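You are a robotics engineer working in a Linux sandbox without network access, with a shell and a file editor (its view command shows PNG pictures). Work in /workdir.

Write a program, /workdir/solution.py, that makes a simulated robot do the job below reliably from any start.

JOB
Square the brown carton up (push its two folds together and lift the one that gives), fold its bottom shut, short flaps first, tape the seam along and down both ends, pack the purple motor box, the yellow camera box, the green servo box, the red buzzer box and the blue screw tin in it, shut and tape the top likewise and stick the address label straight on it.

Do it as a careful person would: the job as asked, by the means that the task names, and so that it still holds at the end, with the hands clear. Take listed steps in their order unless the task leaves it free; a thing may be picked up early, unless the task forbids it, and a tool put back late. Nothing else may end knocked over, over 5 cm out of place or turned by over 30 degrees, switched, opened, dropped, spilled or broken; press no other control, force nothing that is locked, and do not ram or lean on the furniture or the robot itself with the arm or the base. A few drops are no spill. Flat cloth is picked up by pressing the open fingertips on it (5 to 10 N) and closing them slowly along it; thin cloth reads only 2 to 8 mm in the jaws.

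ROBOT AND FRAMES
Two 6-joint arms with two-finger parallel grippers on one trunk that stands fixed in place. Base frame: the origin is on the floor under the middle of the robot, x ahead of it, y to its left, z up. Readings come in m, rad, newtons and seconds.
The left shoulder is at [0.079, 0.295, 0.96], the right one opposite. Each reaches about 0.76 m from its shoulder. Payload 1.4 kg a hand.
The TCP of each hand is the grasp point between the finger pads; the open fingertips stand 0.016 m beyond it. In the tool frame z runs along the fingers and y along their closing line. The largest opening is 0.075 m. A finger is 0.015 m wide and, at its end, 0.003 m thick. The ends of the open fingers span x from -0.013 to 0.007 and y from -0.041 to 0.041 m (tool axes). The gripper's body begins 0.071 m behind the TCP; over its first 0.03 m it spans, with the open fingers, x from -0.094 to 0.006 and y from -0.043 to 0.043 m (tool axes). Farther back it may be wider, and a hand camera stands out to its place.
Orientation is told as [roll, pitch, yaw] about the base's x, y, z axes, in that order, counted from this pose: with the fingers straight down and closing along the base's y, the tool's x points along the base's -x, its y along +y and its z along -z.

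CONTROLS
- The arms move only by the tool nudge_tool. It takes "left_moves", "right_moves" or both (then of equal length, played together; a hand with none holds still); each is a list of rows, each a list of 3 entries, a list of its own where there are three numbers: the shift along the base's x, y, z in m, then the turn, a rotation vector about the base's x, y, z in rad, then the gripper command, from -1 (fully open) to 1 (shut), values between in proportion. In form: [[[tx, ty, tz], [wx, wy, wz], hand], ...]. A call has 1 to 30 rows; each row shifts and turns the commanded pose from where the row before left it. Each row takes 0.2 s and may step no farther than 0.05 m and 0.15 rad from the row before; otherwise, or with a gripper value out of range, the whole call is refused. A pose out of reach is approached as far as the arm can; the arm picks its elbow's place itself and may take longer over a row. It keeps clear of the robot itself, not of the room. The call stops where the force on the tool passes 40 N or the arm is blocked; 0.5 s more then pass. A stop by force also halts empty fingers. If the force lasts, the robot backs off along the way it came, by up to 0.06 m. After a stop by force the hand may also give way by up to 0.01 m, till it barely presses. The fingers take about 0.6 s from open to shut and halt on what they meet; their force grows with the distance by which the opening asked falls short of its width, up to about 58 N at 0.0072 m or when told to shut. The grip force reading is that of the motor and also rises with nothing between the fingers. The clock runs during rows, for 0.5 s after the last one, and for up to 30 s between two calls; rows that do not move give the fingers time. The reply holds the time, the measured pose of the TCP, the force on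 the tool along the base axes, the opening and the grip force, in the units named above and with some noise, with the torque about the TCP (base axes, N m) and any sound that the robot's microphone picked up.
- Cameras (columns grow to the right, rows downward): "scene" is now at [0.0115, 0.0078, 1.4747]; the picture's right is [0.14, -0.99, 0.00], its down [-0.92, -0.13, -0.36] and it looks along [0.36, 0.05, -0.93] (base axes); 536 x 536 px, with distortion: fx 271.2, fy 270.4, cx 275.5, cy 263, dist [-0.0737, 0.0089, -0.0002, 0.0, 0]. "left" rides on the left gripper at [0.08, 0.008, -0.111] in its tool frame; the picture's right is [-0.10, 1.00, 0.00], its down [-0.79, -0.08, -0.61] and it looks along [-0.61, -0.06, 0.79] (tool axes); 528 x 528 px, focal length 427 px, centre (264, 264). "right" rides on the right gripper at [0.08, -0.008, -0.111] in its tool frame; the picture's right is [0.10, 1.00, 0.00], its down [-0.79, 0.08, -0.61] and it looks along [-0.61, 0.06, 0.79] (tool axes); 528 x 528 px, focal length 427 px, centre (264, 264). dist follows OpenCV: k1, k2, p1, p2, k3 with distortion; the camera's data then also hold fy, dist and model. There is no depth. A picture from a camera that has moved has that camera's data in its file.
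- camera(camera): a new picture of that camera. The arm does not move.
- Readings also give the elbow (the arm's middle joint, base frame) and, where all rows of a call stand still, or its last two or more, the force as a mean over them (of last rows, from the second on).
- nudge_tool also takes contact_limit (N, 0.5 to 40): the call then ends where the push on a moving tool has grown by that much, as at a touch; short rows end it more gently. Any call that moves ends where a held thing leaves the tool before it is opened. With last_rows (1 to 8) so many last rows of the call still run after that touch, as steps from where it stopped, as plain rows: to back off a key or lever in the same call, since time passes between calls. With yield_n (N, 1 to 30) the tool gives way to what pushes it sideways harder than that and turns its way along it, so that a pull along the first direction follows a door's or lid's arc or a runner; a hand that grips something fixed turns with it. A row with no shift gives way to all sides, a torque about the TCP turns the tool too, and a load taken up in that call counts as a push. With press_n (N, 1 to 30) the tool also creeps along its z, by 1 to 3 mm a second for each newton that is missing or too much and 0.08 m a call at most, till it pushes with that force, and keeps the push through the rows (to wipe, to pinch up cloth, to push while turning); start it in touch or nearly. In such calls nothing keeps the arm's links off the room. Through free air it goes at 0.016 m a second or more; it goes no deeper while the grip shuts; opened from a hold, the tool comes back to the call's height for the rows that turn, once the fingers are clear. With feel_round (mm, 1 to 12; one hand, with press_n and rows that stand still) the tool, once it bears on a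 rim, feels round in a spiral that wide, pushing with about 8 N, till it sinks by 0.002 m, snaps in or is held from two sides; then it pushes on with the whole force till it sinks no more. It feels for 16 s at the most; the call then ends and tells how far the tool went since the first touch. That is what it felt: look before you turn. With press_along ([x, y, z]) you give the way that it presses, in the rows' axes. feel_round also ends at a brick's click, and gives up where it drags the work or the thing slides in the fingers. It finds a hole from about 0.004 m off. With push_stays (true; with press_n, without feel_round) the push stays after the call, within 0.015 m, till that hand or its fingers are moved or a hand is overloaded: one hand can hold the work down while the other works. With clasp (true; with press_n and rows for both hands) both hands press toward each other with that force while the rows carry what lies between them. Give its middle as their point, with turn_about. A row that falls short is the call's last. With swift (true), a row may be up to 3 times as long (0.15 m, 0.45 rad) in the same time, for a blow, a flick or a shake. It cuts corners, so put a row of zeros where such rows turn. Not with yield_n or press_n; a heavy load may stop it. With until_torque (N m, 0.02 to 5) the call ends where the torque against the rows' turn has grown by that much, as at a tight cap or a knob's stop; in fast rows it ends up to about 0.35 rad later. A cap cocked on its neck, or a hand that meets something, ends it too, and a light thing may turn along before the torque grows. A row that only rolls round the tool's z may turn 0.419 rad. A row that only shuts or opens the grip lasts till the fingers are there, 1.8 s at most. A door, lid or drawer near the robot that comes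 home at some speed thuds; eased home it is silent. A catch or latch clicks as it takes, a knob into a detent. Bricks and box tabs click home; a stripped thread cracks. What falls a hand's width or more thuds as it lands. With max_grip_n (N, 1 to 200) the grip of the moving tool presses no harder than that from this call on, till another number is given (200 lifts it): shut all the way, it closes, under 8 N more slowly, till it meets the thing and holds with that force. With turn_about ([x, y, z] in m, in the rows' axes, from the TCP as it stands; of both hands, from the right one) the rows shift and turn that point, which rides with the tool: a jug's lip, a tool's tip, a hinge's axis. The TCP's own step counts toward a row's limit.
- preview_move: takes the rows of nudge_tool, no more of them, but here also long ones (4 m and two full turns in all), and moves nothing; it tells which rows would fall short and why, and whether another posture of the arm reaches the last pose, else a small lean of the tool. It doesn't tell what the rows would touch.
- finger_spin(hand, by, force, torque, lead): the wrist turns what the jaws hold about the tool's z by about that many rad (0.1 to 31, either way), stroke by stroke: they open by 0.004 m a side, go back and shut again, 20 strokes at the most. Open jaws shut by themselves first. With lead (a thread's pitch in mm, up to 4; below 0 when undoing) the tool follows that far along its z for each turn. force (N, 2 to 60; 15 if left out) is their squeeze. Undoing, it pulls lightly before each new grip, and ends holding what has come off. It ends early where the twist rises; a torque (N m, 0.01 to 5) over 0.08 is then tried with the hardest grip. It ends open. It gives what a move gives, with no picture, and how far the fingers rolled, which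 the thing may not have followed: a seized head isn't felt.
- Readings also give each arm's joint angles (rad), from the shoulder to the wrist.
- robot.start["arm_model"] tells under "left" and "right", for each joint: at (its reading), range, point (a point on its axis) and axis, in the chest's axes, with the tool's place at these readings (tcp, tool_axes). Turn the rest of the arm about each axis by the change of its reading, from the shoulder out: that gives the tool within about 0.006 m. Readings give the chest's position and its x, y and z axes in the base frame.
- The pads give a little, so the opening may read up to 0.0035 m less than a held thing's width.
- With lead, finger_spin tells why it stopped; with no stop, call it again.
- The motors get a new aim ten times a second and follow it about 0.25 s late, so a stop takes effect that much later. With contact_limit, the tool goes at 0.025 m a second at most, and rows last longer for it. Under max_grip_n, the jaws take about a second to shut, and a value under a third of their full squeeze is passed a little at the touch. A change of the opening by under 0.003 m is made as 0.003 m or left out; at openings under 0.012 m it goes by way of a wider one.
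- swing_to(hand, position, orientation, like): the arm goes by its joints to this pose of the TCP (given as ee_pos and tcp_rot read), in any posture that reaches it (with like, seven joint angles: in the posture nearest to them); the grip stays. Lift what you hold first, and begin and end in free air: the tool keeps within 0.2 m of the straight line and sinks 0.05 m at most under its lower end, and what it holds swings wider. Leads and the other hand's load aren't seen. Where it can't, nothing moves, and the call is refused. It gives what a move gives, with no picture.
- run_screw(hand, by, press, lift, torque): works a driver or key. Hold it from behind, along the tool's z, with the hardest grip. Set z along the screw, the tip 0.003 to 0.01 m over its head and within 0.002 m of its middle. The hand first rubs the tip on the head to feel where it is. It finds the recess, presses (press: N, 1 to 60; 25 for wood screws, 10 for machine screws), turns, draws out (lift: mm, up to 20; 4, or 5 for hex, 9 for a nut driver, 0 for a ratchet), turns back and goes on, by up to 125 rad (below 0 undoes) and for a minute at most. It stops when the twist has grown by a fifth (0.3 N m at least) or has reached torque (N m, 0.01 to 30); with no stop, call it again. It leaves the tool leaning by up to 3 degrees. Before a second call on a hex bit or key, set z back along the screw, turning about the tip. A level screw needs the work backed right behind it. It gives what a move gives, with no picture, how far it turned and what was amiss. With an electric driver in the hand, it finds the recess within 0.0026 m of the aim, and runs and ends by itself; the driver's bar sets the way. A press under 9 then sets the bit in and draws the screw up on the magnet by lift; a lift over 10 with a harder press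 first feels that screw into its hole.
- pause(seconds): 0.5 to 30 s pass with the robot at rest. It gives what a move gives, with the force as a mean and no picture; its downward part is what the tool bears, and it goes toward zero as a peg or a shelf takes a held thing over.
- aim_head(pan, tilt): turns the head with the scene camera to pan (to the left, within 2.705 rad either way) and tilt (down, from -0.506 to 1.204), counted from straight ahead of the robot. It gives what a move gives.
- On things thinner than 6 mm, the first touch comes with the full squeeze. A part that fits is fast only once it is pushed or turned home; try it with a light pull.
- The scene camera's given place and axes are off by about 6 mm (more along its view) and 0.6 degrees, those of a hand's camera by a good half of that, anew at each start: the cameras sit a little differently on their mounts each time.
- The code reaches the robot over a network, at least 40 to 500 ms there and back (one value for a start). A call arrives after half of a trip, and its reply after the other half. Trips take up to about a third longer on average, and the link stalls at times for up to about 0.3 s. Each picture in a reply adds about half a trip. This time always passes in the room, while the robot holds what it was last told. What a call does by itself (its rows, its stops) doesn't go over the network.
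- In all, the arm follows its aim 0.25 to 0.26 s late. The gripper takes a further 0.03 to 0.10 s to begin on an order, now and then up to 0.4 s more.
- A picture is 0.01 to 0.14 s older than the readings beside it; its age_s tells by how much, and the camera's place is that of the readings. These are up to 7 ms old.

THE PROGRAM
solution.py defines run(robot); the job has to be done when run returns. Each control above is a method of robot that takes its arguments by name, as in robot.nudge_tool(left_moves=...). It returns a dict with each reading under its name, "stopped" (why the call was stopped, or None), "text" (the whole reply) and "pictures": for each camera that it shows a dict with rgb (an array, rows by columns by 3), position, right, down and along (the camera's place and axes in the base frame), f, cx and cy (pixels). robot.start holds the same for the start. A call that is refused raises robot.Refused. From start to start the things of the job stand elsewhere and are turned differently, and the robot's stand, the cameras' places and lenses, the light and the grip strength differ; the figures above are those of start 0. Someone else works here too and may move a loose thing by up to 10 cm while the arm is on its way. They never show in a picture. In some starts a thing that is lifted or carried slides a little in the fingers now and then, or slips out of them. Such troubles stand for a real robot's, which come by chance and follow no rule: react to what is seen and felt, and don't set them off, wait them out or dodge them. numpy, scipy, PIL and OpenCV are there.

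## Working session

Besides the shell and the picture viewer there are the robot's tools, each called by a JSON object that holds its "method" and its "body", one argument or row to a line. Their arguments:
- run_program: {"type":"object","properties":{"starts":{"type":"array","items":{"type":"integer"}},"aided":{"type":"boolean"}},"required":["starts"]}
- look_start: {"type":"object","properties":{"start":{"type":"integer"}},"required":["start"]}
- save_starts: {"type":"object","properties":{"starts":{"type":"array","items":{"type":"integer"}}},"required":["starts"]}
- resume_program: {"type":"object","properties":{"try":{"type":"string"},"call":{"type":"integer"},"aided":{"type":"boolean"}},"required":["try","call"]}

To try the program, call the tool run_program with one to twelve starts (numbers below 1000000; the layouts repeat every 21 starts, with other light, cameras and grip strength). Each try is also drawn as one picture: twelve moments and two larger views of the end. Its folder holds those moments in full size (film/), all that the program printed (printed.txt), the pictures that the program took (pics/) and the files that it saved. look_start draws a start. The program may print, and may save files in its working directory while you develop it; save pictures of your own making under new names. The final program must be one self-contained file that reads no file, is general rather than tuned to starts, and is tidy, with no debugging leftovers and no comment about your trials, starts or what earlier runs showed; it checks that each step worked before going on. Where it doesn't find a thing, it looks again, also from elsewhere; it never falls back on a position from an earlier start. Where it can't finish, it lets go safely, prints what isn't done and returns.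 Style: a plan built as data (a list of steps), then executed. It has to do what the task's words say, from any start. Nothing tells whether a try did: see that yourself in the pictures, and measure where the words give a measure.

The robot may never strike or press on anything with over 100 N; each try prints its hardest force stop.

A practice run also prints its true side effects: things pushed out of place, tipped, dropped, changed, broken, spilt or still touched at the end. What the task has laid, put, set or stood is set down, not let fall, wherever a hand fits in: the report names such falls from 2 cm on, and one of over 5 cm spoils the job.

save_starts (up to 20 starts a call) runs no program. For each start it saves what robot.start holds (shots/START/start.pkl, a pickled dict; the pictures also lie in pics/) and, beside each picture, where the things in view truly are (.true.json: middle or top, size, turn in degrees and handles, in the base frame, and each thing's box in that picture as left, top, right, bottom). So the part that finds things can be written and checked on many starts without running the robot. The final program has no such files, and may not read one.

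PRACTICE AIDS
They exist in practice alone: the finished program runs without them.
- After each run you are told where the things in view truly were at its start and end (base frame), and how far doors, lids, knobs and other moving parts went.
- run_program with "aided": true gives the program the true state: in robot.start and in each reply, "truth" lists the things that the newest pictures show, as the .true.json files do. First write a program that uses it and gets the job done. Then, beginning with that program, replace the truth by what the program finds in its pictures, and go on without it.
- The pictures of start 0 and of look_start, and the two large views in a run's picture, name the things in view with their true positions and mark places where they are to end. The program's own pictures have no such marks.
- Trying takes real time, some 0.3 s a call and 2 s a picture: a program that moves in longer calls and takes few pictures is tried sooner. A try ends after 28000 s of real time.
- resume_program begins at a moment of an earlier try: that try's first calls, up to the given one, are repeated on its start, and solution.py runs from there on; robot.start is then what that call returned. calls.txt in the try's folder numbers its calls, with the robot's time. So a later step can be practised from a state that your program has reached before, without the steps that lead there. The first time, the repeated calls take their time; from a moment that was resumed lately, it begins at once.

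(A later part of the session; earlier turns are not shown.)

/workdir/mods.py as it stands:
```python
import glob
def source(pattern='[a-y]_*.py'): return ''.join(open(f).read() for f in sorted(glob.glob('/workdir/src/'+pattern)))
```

```bash
cd /workdir; cat src/k_taping.py
```

```text
# ---------------------------------------------------------------------------------------------------------------------
# The tape gun
# ---------------------------------------------------------------------------------------------------------------------

# The gun is moved about with the hand's camera towards its handle's end, but taping needs the camera towards the
# nose. The wrist can only take it that way once it has been laid down crosswise.
Grip = namedtuple('Grip', 'spot axes')                  # the TCP and the tool's axes in the gun's frame
GUN_WEIGHT, GUN_MIDDLE = 5.0, vec(0.02, 0, 0)
GUN_DROOP = vec(0.02, 0.0067, 0.0148, 0.461, 0.491, 0.762), vec(0.002, 0.008, 0.047)
GRIP_GIVE = 1 / 33                                      # rad per N m that the gun turns in the jaws
HANDLE = 0.0217


def gun_grip(camera_side, pitch=20):
    return Grip(vec(-0.06, -0.017, -0.003), tool(leaning(X, pitch), camera_side * X))


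CARRYING_GRIPS = [gun_grip(-1, pitch) for pitch in (20, 30, 10)]
TAPING_GRIPS = [gun_grip(1, pitch) for pitch in (20, 15)]
ODD_GRIPS = [gun_grip(side, pitch) for pitch in (0, 35, -12) for side in (1, -1)]


def hand_on_gun(p, R, grip):
    return p + apply(R, grip.spot), R @ grip.axes


def hold_gun(cell, grip):
    cell.grip = grip
    cell.load['right'] = np.c_[(GUN_BALLS[:, :3] - grip.spot) @ grip.axes, GUN_BALLS[:, 3]]
    cell.rig.arms['right'].payload = GUN_WEIGHT, (GUN_MIDDLE - grip.spot) @ grip.axes
    cell.rig.renew_aim('right')


def drop_gun(cell, gun):
    cell.grip, cell.load['right'], cell.world.things[GUN] = None, NO_LOAD, gun
    cell.rig.arms['right'].payload = 0.0, np.zeros(3)
    cell.rig.renew_aim('right')


def held_gun(cell):
    """The pose of the gun in the hand."""
    (p, R), grip = cell.rig.pose('right'), cell.grip
    return at(p, R @ grip.axes.T, grip.spot)


def check_gun(cell):
    if cell.rig.opening('right') < HANDLE / 2:
        p, R = held_gun(cell)
        drop_gun(cell, Gun(level(p, bearing(R[:, 0]))))
        cell.lost.add(GUN)
        raise Trouble('the tape gun slipped out of the fingers')


def measure_grip(cell, *cameras):
    """Finds how the gun sits in the jaws."""
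    check_gun(cell)
    (p, R), grip, screens = cell.rig.pose('right'), cell.grip, cell.world.screens()
    pictures = [cell.rig.picture(camera) for camera in cameras]

    def changed(values):
        return Grip(grip.spot + values[:3], spin(values[3:]) @ grip.axes)

    def stage(values):
        return gun_solids(*at(p, R @ changed(values).axes.T, changed(values).spot)) + screens, pictures

    result = fit(stage, np.zeros(6), vec(0.006, 0.002, 0.006, 0.03, 0.09, 0.02), (1, 0.5, 0.2), (3, 2, 1.2))
    if result.match > 0.7 * GOOD_MATCH:
        hold_gun(cell, changed(result.values))


def gun_command(cell, pose, force=np.zeros(3)):
    """The command under which the hand with the gun rests at a pose while the roller is pushed with a force."""
    arm, grip = cell.rig.arms['right'], cell.grip
    q = arm.joints(*pose)
    require(np.isfinite(q).all(), 'a pose is out of reach')
    droop = GUN_DROOP[0] * arm.torques(q, GUN_DROOP[1] @ grip.axes, -Z)
    return arm.pose(q - droop - JOINT_GIVE * arm.torques(q, (ROLLER - grip.spot) @ grip.axes, force))


def gun_ways(gun, grip, heights):
    p, R = hand_on_gun(*gun.pose(), grip)
    return p + times(heights, Z), np.broadcast_to(R, (len(heights), 3, 3))


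def plan_gun_grip(cell, grips):
    ways = [gun_ways(cell.world[GUN], grip, vec(0.07, 0.035, 0)) for grip in grips]
    return cell.choose('right', [*map(np.array, zip(*ways))], 0.05, 0.02 * np.arange(len(grips)), (GUN, BENCH))


def take_gun(cell, grips, rest=None):
    """Takes the gun by its handle, with the best of some grips. It is to be laid down at rest, or where it was."""
    cell.look(GUN)
    rig, servo, choice = cell.rig, Servo(cell.rig), best_of(plan_gun_grip(cell, grips))
    cell.travel('right', choice.way[0], 0.05)
    way = cell.confirm(GUN, choice.way, 'right', 'scene')
    servo.follow('right', [way[1], way[2], way[2]], 0.02)
    if abs(rig.jaws('right', 0, max_grip_n=200) - HANDLE) > 0.005:
        rig.jaws('right', 0.05)
        rig.move({'right': way[0]})
        raise Trouble('the fingers missed the tape gun')
    gun = cell.world.things.pop(GUN)
    cell.gun_home, cell.gun_rest = cell.gun_home or gun, rest or gun
    hold_gun(cell, grips[choice.index])
    rig.move({'right': shifted(way[2], 0.1 * Z)}, 0.02, hold=1)
    measure_grip(cell, 'right', 'scene')


def lay_gun(cell):
    rig, servo, gun = cell.rig, Servo(cell.rig), cell.gun_rest
    way = [gun_command(cell, pose) for pose in zip(*gun_ways(gun, cell.grip, vec(0.09, 0.03, 0.003)))]
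    try:
        cell.travel('right', way[0])
    finally:
        check_gun(cell)
    measure_grip(cell, 'right', 'scene')
    way = list(zip(*gun_ways(gun, cell.grip, vec(0.04, 0.015, 0.001))))
    for pose in way:
        rig.move({'right': gun_command(cell, shifted(pose, servo.lead['right']))}, 0.012, hold=1)
        servo.lead['right'] -= 0.8 * (rig.pose('right')[0] - pose[0])
    rig.jaws('right', 0.05)
    drop_gun(cell, gun)
    rig.go({'right': shifted(way[-1], 0.08 * Z)}, step=0.025)


def crosswise_place(cell, home):
    """A place near its home where the gun can lie crosswise, in reach of both grips and out of the work's way."""
    world, arm = cell.world, cell.rig.arms['right']
    x, y, yaw = grid(np.arange(0.36, 0.62, 0.02), np.arange(-0.42, -0.24, 0.015), range(55, 111, 6))
    R = yawed(yaw)
    p = np.stack([x, y, 0 * x + TABLE + Gun.height], -1) - R @ ROLL
    margin = np.min([arm.reach(shifted(hand_on_gun(p, R, gun_grip(side)), z * Z)) for side in (1, -1) for z in (0, 0.1)], 0)
    support = np.minimum(world[BENCH].room(p + R @ ROLL) - 0.06, world[BENCH].room(p + R @ ROLLER) - 0.01)
    centres = p[:, None] + GUN_BALLS[:, :3] @ np.swapaxes(R, 1, 2)
    middle = level(work_spot(cell, TAPING_SPOT), p[0, 2])
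    cost = (3 * np.maximum(0.25 - margin, 0) + 9 * (margin < 0.06) + 9 * (support < 0)
            + 8 * np.maximum(0.2 - norm(centres - middle).min(1), 0) + 0.2 * norm(p - home.pose()[0]))
    for side in (1, -1):
        hands = arm.joints(*hand_on_gun(p, R, gun_grip(side))), cell.hand('right', 0.05)
        cost += 9 * ~(arm.gaps(*hands, world.boxes(BENCH, GUN, CARTON, *cell.items())).min(1) > 0.012)
    for name in set(world.things) - {BENCH, GUN, CARTON}:
        gap = box_gaps(centres, GUN_BALLS[:, 3], world[name].boxes()).min(1)
        cost += (gap < 0.008) * (0.5 if name in cell.items() else 9) + 4 * np.clip(0.04 - gap, 0, 0.04)
    require(cost.min() < 9, 'there is no place to lay the tape gun crosswise')
    return Gun(level(p[cost.argmin()], yaw[cost.argmin()]))


def lay_gun_crosswise(cell, grips=TAPING_GRIPS):
    """Lays the gun crosswise, unless it can be taken with one of some grips as it lies."""
    cell.look(GUN)
    if not plan_gun_grip(cell, grips).way:
        cell.gun_rest = crosswise_place(cell, cell.gun_home or cell.world[GUN])
        cell.need_room(cell.gun_rest.balls(0.015))
        usual = CARRYING_GRIPS + TAPING_GRIPS
        take_gun(cell, usual if plan_gun_grip(cell, usual).way else ODD_GRIPS, cell.gun_rest)
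        lay_gun(cell)


def put_gun_back(cell):
    home = cell.gun_home
    for attempt in range(4):
        cell.look(GUN)
        error = cell.world[GUN].place - home.place
        if norm(error[:2]) < 0.025 and abs(wrap(error[2])) < 12:
            return
        require(attempt < 3, 'the tape gun does not get back to its place')
        lay_gun_crosswise(cell, CARRYING_GRIPS)
        take_gun(cell, CARRYING_GRIPS, home)
        lay_gun(cell)


class Roller:
    """Guides the gun's roller in the middle plane of the carton and follows the faces that it feels. A point of its
    path is (s, z, tilt): along the seam towards the robot and up from the carton's middle, and the handle's slope."""

    def __init__(self, cell):
        self.cell, self.lead = cell, np.zeros(3)
        self.middle, self.along = cell.carton.pose()[0], cell.carton.side(-X)[2]

    def axes(self, tilt):
        nose, back = -cos(tilt) * self.along - sin(tilt) * Z, cos(tilt) * Z - sin(tilt) * self.along
        return np.array([nose, back, np.cross(nose, back)]).T

    def pose(self, s, z, tilt, shift=0.0):
        point, R = self.middle + s * self.along + z * Z + shift, self.axes(tilt)
        return hand_on_gun(point - R @ ROLLER, R, self.cell.grip)

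    def give(self, tilt, force):
        """How far the roller yields to a force as the gun turns in the jaws."""
        R = self.axes(tilt)
        lever = R @ (ROLLER - self.cell.grip.spot)
        return np.cross(R[:, 2], lever) * (R[:, 2] @ np.cross(lever, force)) * GRIP_GIVE

    def felt(self, normal):
        """The force on the roller, from how far the joints trail their command."""
        rig, grip, arm = self.cell.rig, self.cell.grip, self.cell.rig.arms['right']
        q, trust = rig.joints('right'), 1 / vec(2, 4, 4, 10, 10, 10)
        trail = q - arm.joints(*rig.aim['right']) - GUN_DROOP[0] * arm.torques(q, GUN_DROOP[1] @ grip.axes, -Z)
        per_newton = JOINT_GIVE * arm.torques(q, (ROLLER - grip.spot) @ grip.axes, normal) * trust
        return per_newton @ (trail * trust) / (per_newton @ per_newton)

    def go(self, s, z, tilt, face=0, force=0.0, left=None):
        """Moves to a point, pressing on a face: -90 is the far wall, 0 the top and 90 the near wall."""
        cell, normal = self.cell, self.along * sin(face) + Z * cos(face)
        pose = self.pose(s, z, tilt, self.lead - self.give(tilt, normal * force))
        try:
            cell.rig.go({'right': gun_command(cell, pose, normal * force), **({'left': left} if left else {})},
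                        step=0.008, turn=0.05)
        finally:
            check_gun(cell)
        p, R = held_gun(cell)
        miss = p + R @ ROLLER - (self.middle + s * self.along + z * Z)
        miss += self.give(tilt, normal * self.felt(normal)) if force else 0
        depth = normal * (normal @ miss) * (force > 0)
        self.lead = np.clip(self.lead - 0.6 * (miss - depth), -0.015, 0.015)
        if force >= 3:
            self.middle = self.middle + 0.7 * depth
            require(norm(miss) < 0.018, 'the roller has lost the carton')

    def round_edge(self, s, faces, tilt):
        for face in faces:
            self.go(s + 0.0135 * sin(face), 0.047 + 0.0135 * cos(face), tilt)

    def sweep(self, points, padding=0.0):
        """The balls of the right arm and the gun at some points of the path."""
        arm = self.cell.rig.arms['right']
        q = np.array([arm.joints(*self.pose(*point)) for point in points])
        require(arm.margin(q).min() > 0, 'the tape gun cannot reach the whole seam')
        return joined(arm.balls(q, np.vstack([hand_balls(HANDLE) + vec(0, 0, 0, padding), self.cell.load['right']])))


LEG = 0.006                                             # the roller's height on the walls at the ends of the tape
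FAR_WALL = [(-0.147, 0.015, 78), (-0.124, LEG, 78), (-0.103, 0.06, 76)]
NEAR_WALL = [(0.1, 0.058, 42), (0.124, 0.047, 40), (0.124, LEG, 38), (0.13, LEG, 62), (0.165, LEG, 62)]


def plan_flap_hold(cell, roller):
    """Waypoints for the left jaws to press both long flaps down, astride the seam."""
    s, pitch = options((0.03, 0.045, 0.06), (30, 20, 40))
    heights, widths = vec(0.115, 0.1, 0.085, 0.07, 0.058, 0.05, 0.047), vec(55, 55, 55, 47.5, 41.5, 37.5, 36) / 1000
    poses = at(roller.middle + times(s, roller.along) + times(heights, Z),
               tool(leaning(-roller.along, pitch), roller.along), vec(0.003, 0, 0.016))
    choice = best_of(cell.choose('left', poses, 0.055, 3 * s + 0.005 * np.abs(pitch - 30), (CARTON,),
                                 other=roller.sweep(FAR_WALL)))
    return [pose + (width,) for pose, width in zip(choice.way, widths)]


def plan_top_hold(cell, roller):
    """Waypoints for the left fingertips to press on the top, clear of the gun at the near wall."""
    arm, left = cell.rig.arms['left'], np.cross(roller.along, Z)
    s, pitch, swing, roll = options((-0.05, -0.03), range(10, 51, 10), range(-100, 1, 20), range(0, 360, 30))
    R = tool(leaning(yawed(swing) @ -roller.along, pitch), yawed(roll) @ roller.along)
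    poses = at(roller.middle + times(s, roller.along) + 0.035 * left + times(HALF[2] + vec(0.03, 0.008, 0), Z), R, 0.018 * Z)
    points, axes, p, _ = arm.chain(arm.joints(poses[0][:, -1], R[:, 0]))
    twist = np.nan_to_num(norm((np.cross(p[:, None] - points, Z) * axes).sum(-1)[:, 3:]))
    top = Box(roller.middle, yawed(bearing(roller.along)), HALF - 0.014 * Z)
    return best_of(cell.choose('left', poses, 0, 1.5 * twist, (CARTON,), [top], roller.sweep(NEAR_WALL, 0.035))).way


def run_tape(cell):
    """Rolls the tape up the far wall, along the seam and down the near wall, and cuts it there."""
    rig, roller, left_arm = cell.rig, Roller(cell), cell.rig.arms['left']
    along, press = roller.along, 4.5
    hold, pressed = plan_flap_hold(cell, roller), 0.018 * Z
    cell.travel('right', gun_command(cell, roller.pose(*FAR_WALL[0])))
    roller.go(-0.142, LEG, 78)
    measure_grip(cell, 'right', 'scene')
    cell.travel('left', hold[0])
    servo = Servo(rig)
    for pose in hold[:-1]:
        servo.go({'left': pose})
    down = shifted(hold[-1], level(servo.lead['left']))
    rig.go({'left': left_arm.pressing(down, 16 * Z, pressed)}, step=0.005, turn=0.03, hold=2)
    cell.expect_flap_pair(90)
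    cell.measure_carton(cell.pictures('scene', 'left', 'right'), 0.5)
    roller.middle = cell.carton.pose()[0]

    for force in press, press + 1.5:
        rig.sounds.clear()
        roller.go(-0.135, LEG, 78)
        roller.go(-0.128, LEG, 78)
        roller.go(-0.124, LEG, 78, -90, 1)
        roller.go(-0.124, LEG, 78, -90, force, left_arm.pressing(down, 16 * Z + (force - 1) * along, pressed))
        for z in (0.016, 0.026, 0.036, 0.04):
            roller.go(-0.124, z, 78, -90, force)
        roller.go(-0.126, 0.04, 78, left=left_arm.pressing(down, 10 * Z, pressed))
        if any('rip' in sound for sound in rig.sounds):
            break
    else:
        raise Trouble('the tape does not stick to the far wall')
    roller.round_edge(-HALF[0], (-90, -45, 0), 77)
    roller.go(-0.103, 0.059, 76)
    for s, force in ((-0.103, 2), (-0.103, press), (-0.095, press)):
        roller.go(s, 0.057, 76, 0, force)

    rig.go({'left': down}, step=0.008)
    aside = 0.025 * Z + 0.11 * np.cross(along, Z) + 0.04 * along
    rig.go({'left': [shifted(down, 0.02 * Z), shifted(down[:2], aside) + (0,)]}, step=0.02)
    for s in (-0.07, -0.04, -0.01, 0.02, 0.05, 0.08, 0.092):
        roller.go(s, 0.057, np.interp(s, (-0.1, 0.1), (74, 43)), 0, press)

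    over, close, down = plan_top_hold(cell, roller)
    cell.travel('left', over, 0)
    servo = Servo(rig)
    servo.go({'left': close})
    down = shifted(down, level(servo.lead['left']))
    rig.go({'left': down}, step=0.01)
    rig.go({'left': left_arm.pressing(down, 18 * Z, pressed)}, step=0.005, turn=0.03, hold=2)
    roller.go(0.103, 0.057, 41, 0, press)
    roller.go(0.103, 0.06, 41)
    roller.round_edge(HALF[0], (0, 45, 90), 38)
    roller.go(0.127, 0.037, 38)
    roller.go(0.124, 0.037, 38, 90, 1.5)
    roller.go(0.124, 0.037, 38, 90, press, left_arm.pressing(down, 18 * Z - 3 * along, pressed))
    for z in (0.026, 0.016, LEG):
        roller.go(0.124, z, 38, 90, press)
    for s, tilt in ((0.124, 46), (0.125, 54), (0.13, 62)):
        roller.go(s, LEG, tilt, 90, 2.9)
    rig.go({'right': shifted(rig.aim['right'], 0.04 * along), 'left': left_arm.pressing(down, 10 * Z, pressed)}, step=0.01)
    rig.go({'left': [down, over]}, step=0.01)


def tape_seam(cell):
    for attempt in range(3):
        cell.look(CARTON)
        if min(cell.carton.tape_shares(cell.see_carton(0.5, 0, 6))) > 0.7:
            cell.carton.flaps[1] = 90
            return
        require(attempt < 2, 'the tape does not cover the seam and its ends')
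        lay_gun_crosswise(cell)
        take_gun(cell, TAPING_GRIPS)
        run_tape(cell)
        cell.park('left')
        lay_gun(cell)
```

```bash
cd /workdir; sed -n '273,333p' runs/102_start52/log.txt | cut -c1-170; ls runs/102_start52/pics | awk -F_ '$1>=285 && $1<=335' | grep png | tr '\n' ' '
```

```text
273 0 scene g:2952/see_carton:1441   
274 520 22 take_gun:2393/travel:1312 rF[-6  4  0] o50.2 546.0,-433.5,79.4  
275 0 right take_gun:2394/confirm:1406   
276 0 scene take_gun:2394/confirm:1406   
277 522 2 take_gun:2395/follow:549 rF[ 0 -1  1] o50.2 545.8,-430.8,46.5  
278 523 2 take_gun:2395/follow:549 rF[-1 -1  1] o50.2 549.6,-432.3,11.2  
279 524 1 take_gun:2395/follow:549 rF[-4  2  2] o50.2 550.7,-432.8,9.3  
280 525 4 tape_seam:2629/take_gun:2396 rF[-7  4  3] o21.8 550.4,-433.5,8.4  
281 527 7 tape_seam:2629/take_gun:2403 rF[ 2  0 -6] o21.8 544.2,-436.3,98.8  
282 0 right take_gun:2404/measure_grip:2357   
283 0 scene take_gun:2404/measure_grip:2357   
284 535 30 run_tape:2563/travel:1312 rF[ 9  0 -1] o21.8 623.5,-149.6,292.0  
285 537 6 run_tape:2563/travel:1312 rF[ 7  2 -2] o21.8 592.7,-48.2,332.5  
286 538 2 tape_seam:2630/run_tape:2564 rF[ 8  1 -2] o21.8 588.2,-46.6,324.0  
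287 0 right run_tape:2565/measure_grip:2357   
288 0 scene run_tape:2565/measure_grip:2357   
289 543 16 run_tape:2566/travel:1312 lF[-5  5 -2] o0.0 437.8,4.4,237.9  
290 544 1 tape_seam:2630/run_tape:2569 lF[-5  4 -2] o55.3 438.4,3.9,238.2  
291 545 2 tape_seam:2630/run_tape:2569 lF[ 3 -3  3] o55.3 436.7,5.5,223.6  
292 546 2 tape_seam:2630/run_tape:2569 lF[ 3 -2  4] o55.3 439.4,4.1,210.6  
293 548 3 tape_seam:2630/run_tape:2569 lF[ 3 -1  7] o47.2 440.6,3.9,195.9  
294 548 2 tape_seam:2630/run_tape:2569 lF[ 1 -1  5] o41.0 439.5,0.3,184.8  
295 550 2 tape_seam:2630/run_tape:2569 lF[0 0 6] o37.1 439.7,0.2,174.8  
296 552 11 tape_seam:2630/run_tape:2571 lF[ 4 -4  9] o37.1 433.4,6.3,168.9  
297 0 scene tape_seam:2630/run_tape:2573   
298 0 left tape_seam:2630/run_tape:2573   
299 0 right tape_seam:2630/run_tape:2573   
300 554 1 tape_seam:2630/run_tape:2578 rF[-1 -1 -7] o21.8 588.1,-44.7,331.5  
301 555 2 tape_seam:2630/run_tape:2579 rF[ 8  2 -2] o21.8 573.2,-42.3,328.5  
302 556 2 tape_seam:2630/run_tape:2580 rF[ 7  0 -4] o21.8 570.0,-40.2,329.9  
303 558 4 tape_seam:2630/run_tape:2581 lF[ 1 -2 11] o36.9 432.9,7.3,169.7 rF[12 -1 -2] o21.8 563.9,-38.6,328.9  
304 559 2 tape_seam:2630/run_tape:2583 rF[ 6 -2 -7] o21.8 562.9,-38.1,338.3  
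305 560 2 tape_seam:2630/run_tape:2583 rF[ 2 -2 -7] o21.8 562.8,-37.3,349.5  
306 561 2 tape_seam:2630/run_tape:2583 rF[ 1 -2 -7] o21.8 562.2,-37.7,360.6  
307 562 1 tape_seam:2630/run_tape:2583 rF[ 2 -2 -6] o21.8 561.5,-37.9,363.5  
308 563 5 tape_seam:2630/run_tape:2584 lF[ 3 -4 10] o37.1 432.2,6.6,170.0 rF[-6 -2 -7] o21.8 566.5,-40.3,367.7  
309 565 5 tape_seam:2630/run_tape:2578 rF[ 0  0 -2] o21.8 576.2,-47.8,330.0  
310 566 1 tape_seam:2630/run_tape:2579 rF[ 4  0 -1] o21.8 574.2,-42.9,329.1  
311 566 2 tape_seam:2630/run_tape:2580 rF[10  1 -2] o21.8 569.9,-39.7,325.5  
312 568 6 tape_seam:2630/run_tape:2581 lF[-4  1 10] o36.9 433.3,7.6,169.7 rF[11 -2 -4] o21.8 563.4,-36.0,327.4  
313 569 2 tape_seam:2630/run_tape:2583 rF[ 7 -2 -8] o21.8 562.4,-36.2,336.1  
314 570 2 tape_seam:2630/run_tape:2583 rF[ 5 -2 -8] o21.8 561.9,-36.3,348.4  
315 571 2 tape_seam:2630/run_tape:2583 rF[ 3 -2 -5] o21.8 560.9,-35.0,362.3  
316 572 1 tape_seam:2630/run_tape:2583 rF[ 4 -3 -4] o21.8 560.6,-35.4,364.2  
317 574 7 tape_seam:2630/run_tape:2584 lF[ 3 -3 10] o37.1 431.6,6.7,170.0 rF[-9 -1 -8] o21.8 569.1,-40.2,368.5  
318 576 4 let_go_safely:2826 lF[-1  1 -3] o37.1 420.1,15.0,198.1  
319 577 4 let_go_safely:2826 rF[-8 -1 -8] o21.8 573.1,-39.3,413.6  
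320 581 15 park:1334/travel:1312 lF[3 2 3] o37.1 343.4,422.3,296.6  
321 588 30 lay_gun:2411/travel:1312 rF[-6  4 -3] o21.8 559.8,-445.9,144.8  
322 590 7 lay_gun:2411/travel:1312 rF[ 2  0 -2] o21.8 550.7,-436.7,99.9  
323 0 right lay_gun:2414/measure_grip:2357   
324 0 scene lay_gun:2414/measure_grip:2357   
325 593 6 let_go_safely:2833/lay_gun:2417 rF[-1  0 -2] o21.8 551.9,-432.1,50.4  
326 594 4 let_go_safely:2833/lay_gun:2417 rF[ 0  0 -2] o21.8 552.6,-431.9,24.5  
327 595 3 let_go_safely:2833/lay_gun:2417 rF[-2 -1  0] o21.8 552.3,-431.0,11.0  
328 597 4 let_go_safely:2833/lay_gun:2419 rF[-5  3  0] o49.9 557.6,-427.4,15.1  
329 598 3 let_go_safely:2833/lay_gun:2421 rF[ 1 -1 -2] o49.9 557.2,-430.7,88.0  
330 603 22 park:1334/travel:1312 rF[ 3 -2  2] o49.9 342.6,-418.4,296.6  
331 0 scene tape_seam:2623/look:1386   
332 612 22 take_gun:2393/travel:1312 rF[-7  2  1] o49.9 549.5,-432.4,80.4  
333 0 right take_gun:2394/confirm:1406   
285_scene.png 287_scene.png 303_scene.png 305_right.png 306_scene.png 312_right.png 313_scene.png 317_right.png 318_scene.png 327_scene.png 328_left.png 329_right.png 
```

```bash
cd /workdir; cat pv.py; python pv.py 102_start52 3 530 287 288 297 298 299 331
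```

```text
"""pv.py [run] cols size call[:x,y,w] ... : montage of the pictures taken at these calls"""
import sys,glob,cv2,numpy as np,os
def files(d):
    C=[int(l.split()[0]) for l in open(d+'/log.txt') if l.split()[2] in('scene','left','right')]
    F=sorted([f for f in glob.glob(d+'/pics/*.png') if not os.path.basename(f).startswith('000_')],key=lambda f:int(os.path.basename(f).split('_')[0]))
    return dict(zip(C[::-1],F[::-1]))
if __name__=='__main__':
    a=sys.argv[1:]; d=sorted(glob.glob('/workdir/runs/*'))[-1]
    if '_' in a[0]: d='/workdir/runs/'+a.pop(0)
    cols,size=int(a[0]),int(a[1]); M=files(d); I=[]
    for t in a[2:]:
        c,*r=t.split(':'); im=cv2.imread(M[int(c)])
        if r: x,y,w=map(int,r[0].split(',')); im=im[y:y+w,x:x+w]
        im=cv2.resize(im,(size,size),interpolation=cv2.INTER_CUBIC); cv2.putText(im,c,(4,18),0,0.6,(255,255,255),2); I.append(im)
    I+=[I[0]*0]*(-len(I)%cols); cv2.imwrite('/workdir/v/a.png',np.vstack([np.hstack(I[i:i+cols]) for i in range(0,len(I),cols)]))
```

View /workdir/v/a.png

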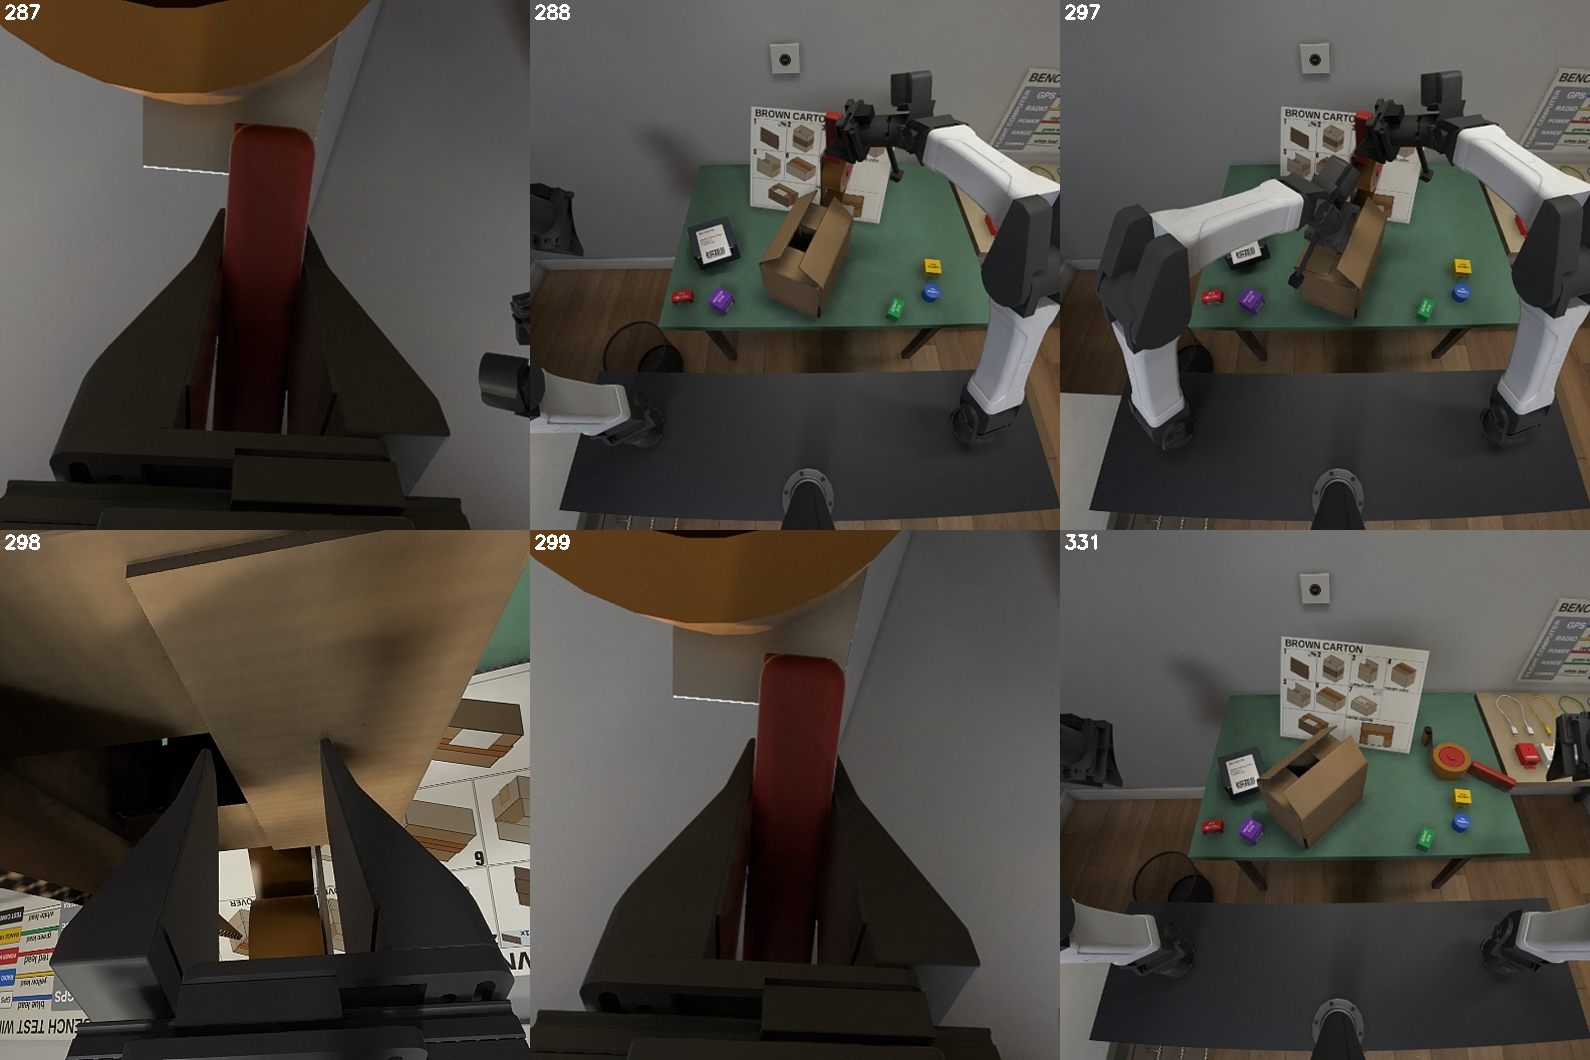

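```bash
cd /workdir; cat dv.py | head -80
```

```text
"""dev helpers: exec the modules, load calibration data, draw overlays"""
import mods,pickle,time,os
exec(mods.source(os.environ.get('MODS','[a-y]_*.py')))
np.set_printoptions(precision=4,suppress=True,linewidth=170)
class Fake:
    def __init__(s): s.start=pickle.load(open('/workdir/shots/0/start.pkl','rb'))
def truth_of(D):
    T={}
    for d in D:
        for t in d[3]: T[t['name']]=t
    return T
def true_things(T):
    o={n:vec(*T[n]['centre'][:2],T[n]['yaw']) for n in SIZES if n in T}
    for k,n,d in((CARTON,'brown carton',180),(FEEDER,'address label',-90),(GUN,'red tape gun',0)):
        if n in T: o[k]=vec(*T[n]['centre'][:2],T[n]['yaw']+d)
    return o
def load(s):
    D=pickle.load(open(f'runs/085_start{s}/cal.pkl','rb')); g=Rig(Fake()); P=[]
    for n,d,j,t in D[:-1]:
        p=g.placed(Picture(n,d,j.get(n)))
        for h,a in g.arms.items(): a.hide_in(p,j[h],OPEN)
        P.append(p)
    return g,P,true_things(truth_of(D))
def errs(w,o,align=False):
    K=[k for k in o if k in w.things]; A=np.array([w[k].place for k in K]); B=np.array([o[k] for k in K]); a=0; t=0
    if align:
        a0,b0=A[:,:2].mean(0),B[:,:2].mean(0); u,v=A[:,:2]-a0,B[:,:2]-b0; a=np.degrees(np.arctan2((u[:,0]*v[:,1]-u[:,1]*v[:,0]).sum(),(u*v).sum())); A=np.c_[u@yawed(a)[:2,:2].T+b0,A[:,2]+a]
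    return ' '.join(f"{k.split()[0][:3]} {d[0]*1000:.0f},{d[1]*1000:.0f},{0 if k==TIN else wrap(d[2],360 if k not in SIZES else 180 if k in(RED,GREEN) else 90):.0f}" for k,d in zip(K,A-B))
def draw(solids,pic,crop=None,k=2):
    x,y,w=crop or (0,0,pic.rgb.shape[0]); im=np.clip(cv2.resize(pic.image[y:y+w,x:x+w,::-1]*(0.6+0.4*pic.clear[y:y+w,x:x+w,None]),None,fx=k,fy=k,interpolation=cv2.INTER_CUBIC)*235,0,255).astype(np.uint8).copy(); o=Outline(solids,pic)
    for p,u in zip(o.pixels,o.outer): cv2.circle(im,tuple(int(v) for v in ((p-(x,y)+0.5)*k-0.5).round()),1,(255,0,255) if u else (255,255,0),-1)
    return im
def sheet(ims,cols,size=None):
    if size: ims=[cv2.resize(i,(size,size*i.shape[0]//i.shape[1]),interpolation=cv2.INTER_AREA) for i in ims]
    ims=ims+[ims[0]*0]*(-len(ims)%cols); cv2.imwrite('/workdir/v/a.png',np.vstack([np.hstack(ims[i:i+cols]) for i in range(0,len(ims),cols)]))
def layout(s):
    W=pickle.load(open('/workdir/v/worlds.pkl','rb'))[s]; mk={BENCH:Bench,BOARD:Board,CARTON:Carton,GUN:Gun,FEEDER:Feeder}
    return World({k:(mk[k]() if k in mk else Item(k)).changed(place=p) for k,p in W.items()})
def topview(w,tag='',marks=(),S=400):
    im=np.full((int(0.66*S),int(1.1*S),3),255,np.uint8); px=lambda P:np.round(np.c_[(0.55-P[:,1])*S,(0.86-P[:,0])*S]).astype(np.int32)
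    C={'table':(200,230,200),'card':(120,160,200),'purple':(160,40,140),'yellow':(0,220,220),'green':(0,150,0),'red':(0,0,220),'blue':(220,60,0),'tape':(0,120,220),'white':(190,190,190),'dark':(0,0,0),None:(60,60,60)}
    for t in sorted(w.things.values(),key=lambda t:t.height):
        for so in t.solids(): h=cv2.convexHull(px(so.corners.reshape(-1,3))); cv2.fillConvexPoly(im,h,C[so.colour]); cv2.polylines(im,[h],True,(70,70,70),1)
    for x in(.3,.5,.7):
        for y in(-.3,0,.3): cv2.drawMarker(im,tuple(int(v) for v in px(np.array([[x,y]]))[0]),(255,0,255),0,6)
    for m in marks: cv2.circle(im,tuple(int(v) for v in px(np.array([m]))[0]),3,(0,0,0),-1)
    cv2.putText(im,str(tag),(5,20),0,0.6,(0,0,0),2); return im
import sys
class _L(pickle.Unpickler):
    def find_class(s,m,n): return globals()[n] if n in globals() and isinstance(globals()[n],type) and not m.startswith(('numpy','builtins','scipy','copyreg')) else super().find_class(m,n)
    def persistent_load(s,i): return None
def ck(name): return _L(open('/workdir/runs/'+name+'.pkl','rb')).load()
import json,pv
def pic_at(run,call,cell):
    f=pv.files('/workdir/runs/'+run)[call]; d=json.load(open(f[:-4]+'.json')); d['rgb']=cv2.imread(f)[...,::-1].copy()
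    p=cell.rig.placed(Picture('scene',d,None)); p.balance(); return p
def pics_at(run,calls,cell,opening=0.0):
    """pictures with the arms hidden as far as the hand pictures tell"""
    F=pv.files('/workdir/runs/'+run); P=[]; Q={}
    for c in calls:
        f=F[c]; d=json.load(open(f[:-4]+'.json')); d['rgb']=cv2.imread(f)[...,::-1].copy(); n=f[:-4].split('_')[-1]
        p=Picture(n,d,None)
        if n!='scene':
            e=cell.rig.eye[n]; R=p.R@e[1].T; p.joints=Q[n]=Arm(n).joints(p.p-R@e[0],R)
        P.append(cell.rig.placed(p)); p.balance()
    for p in P:
        for n,q in Q.items(): cell.rig.arms[n].hide_in(p,q+cell.rig.arms[n].slack(q),opening)
    return P
```

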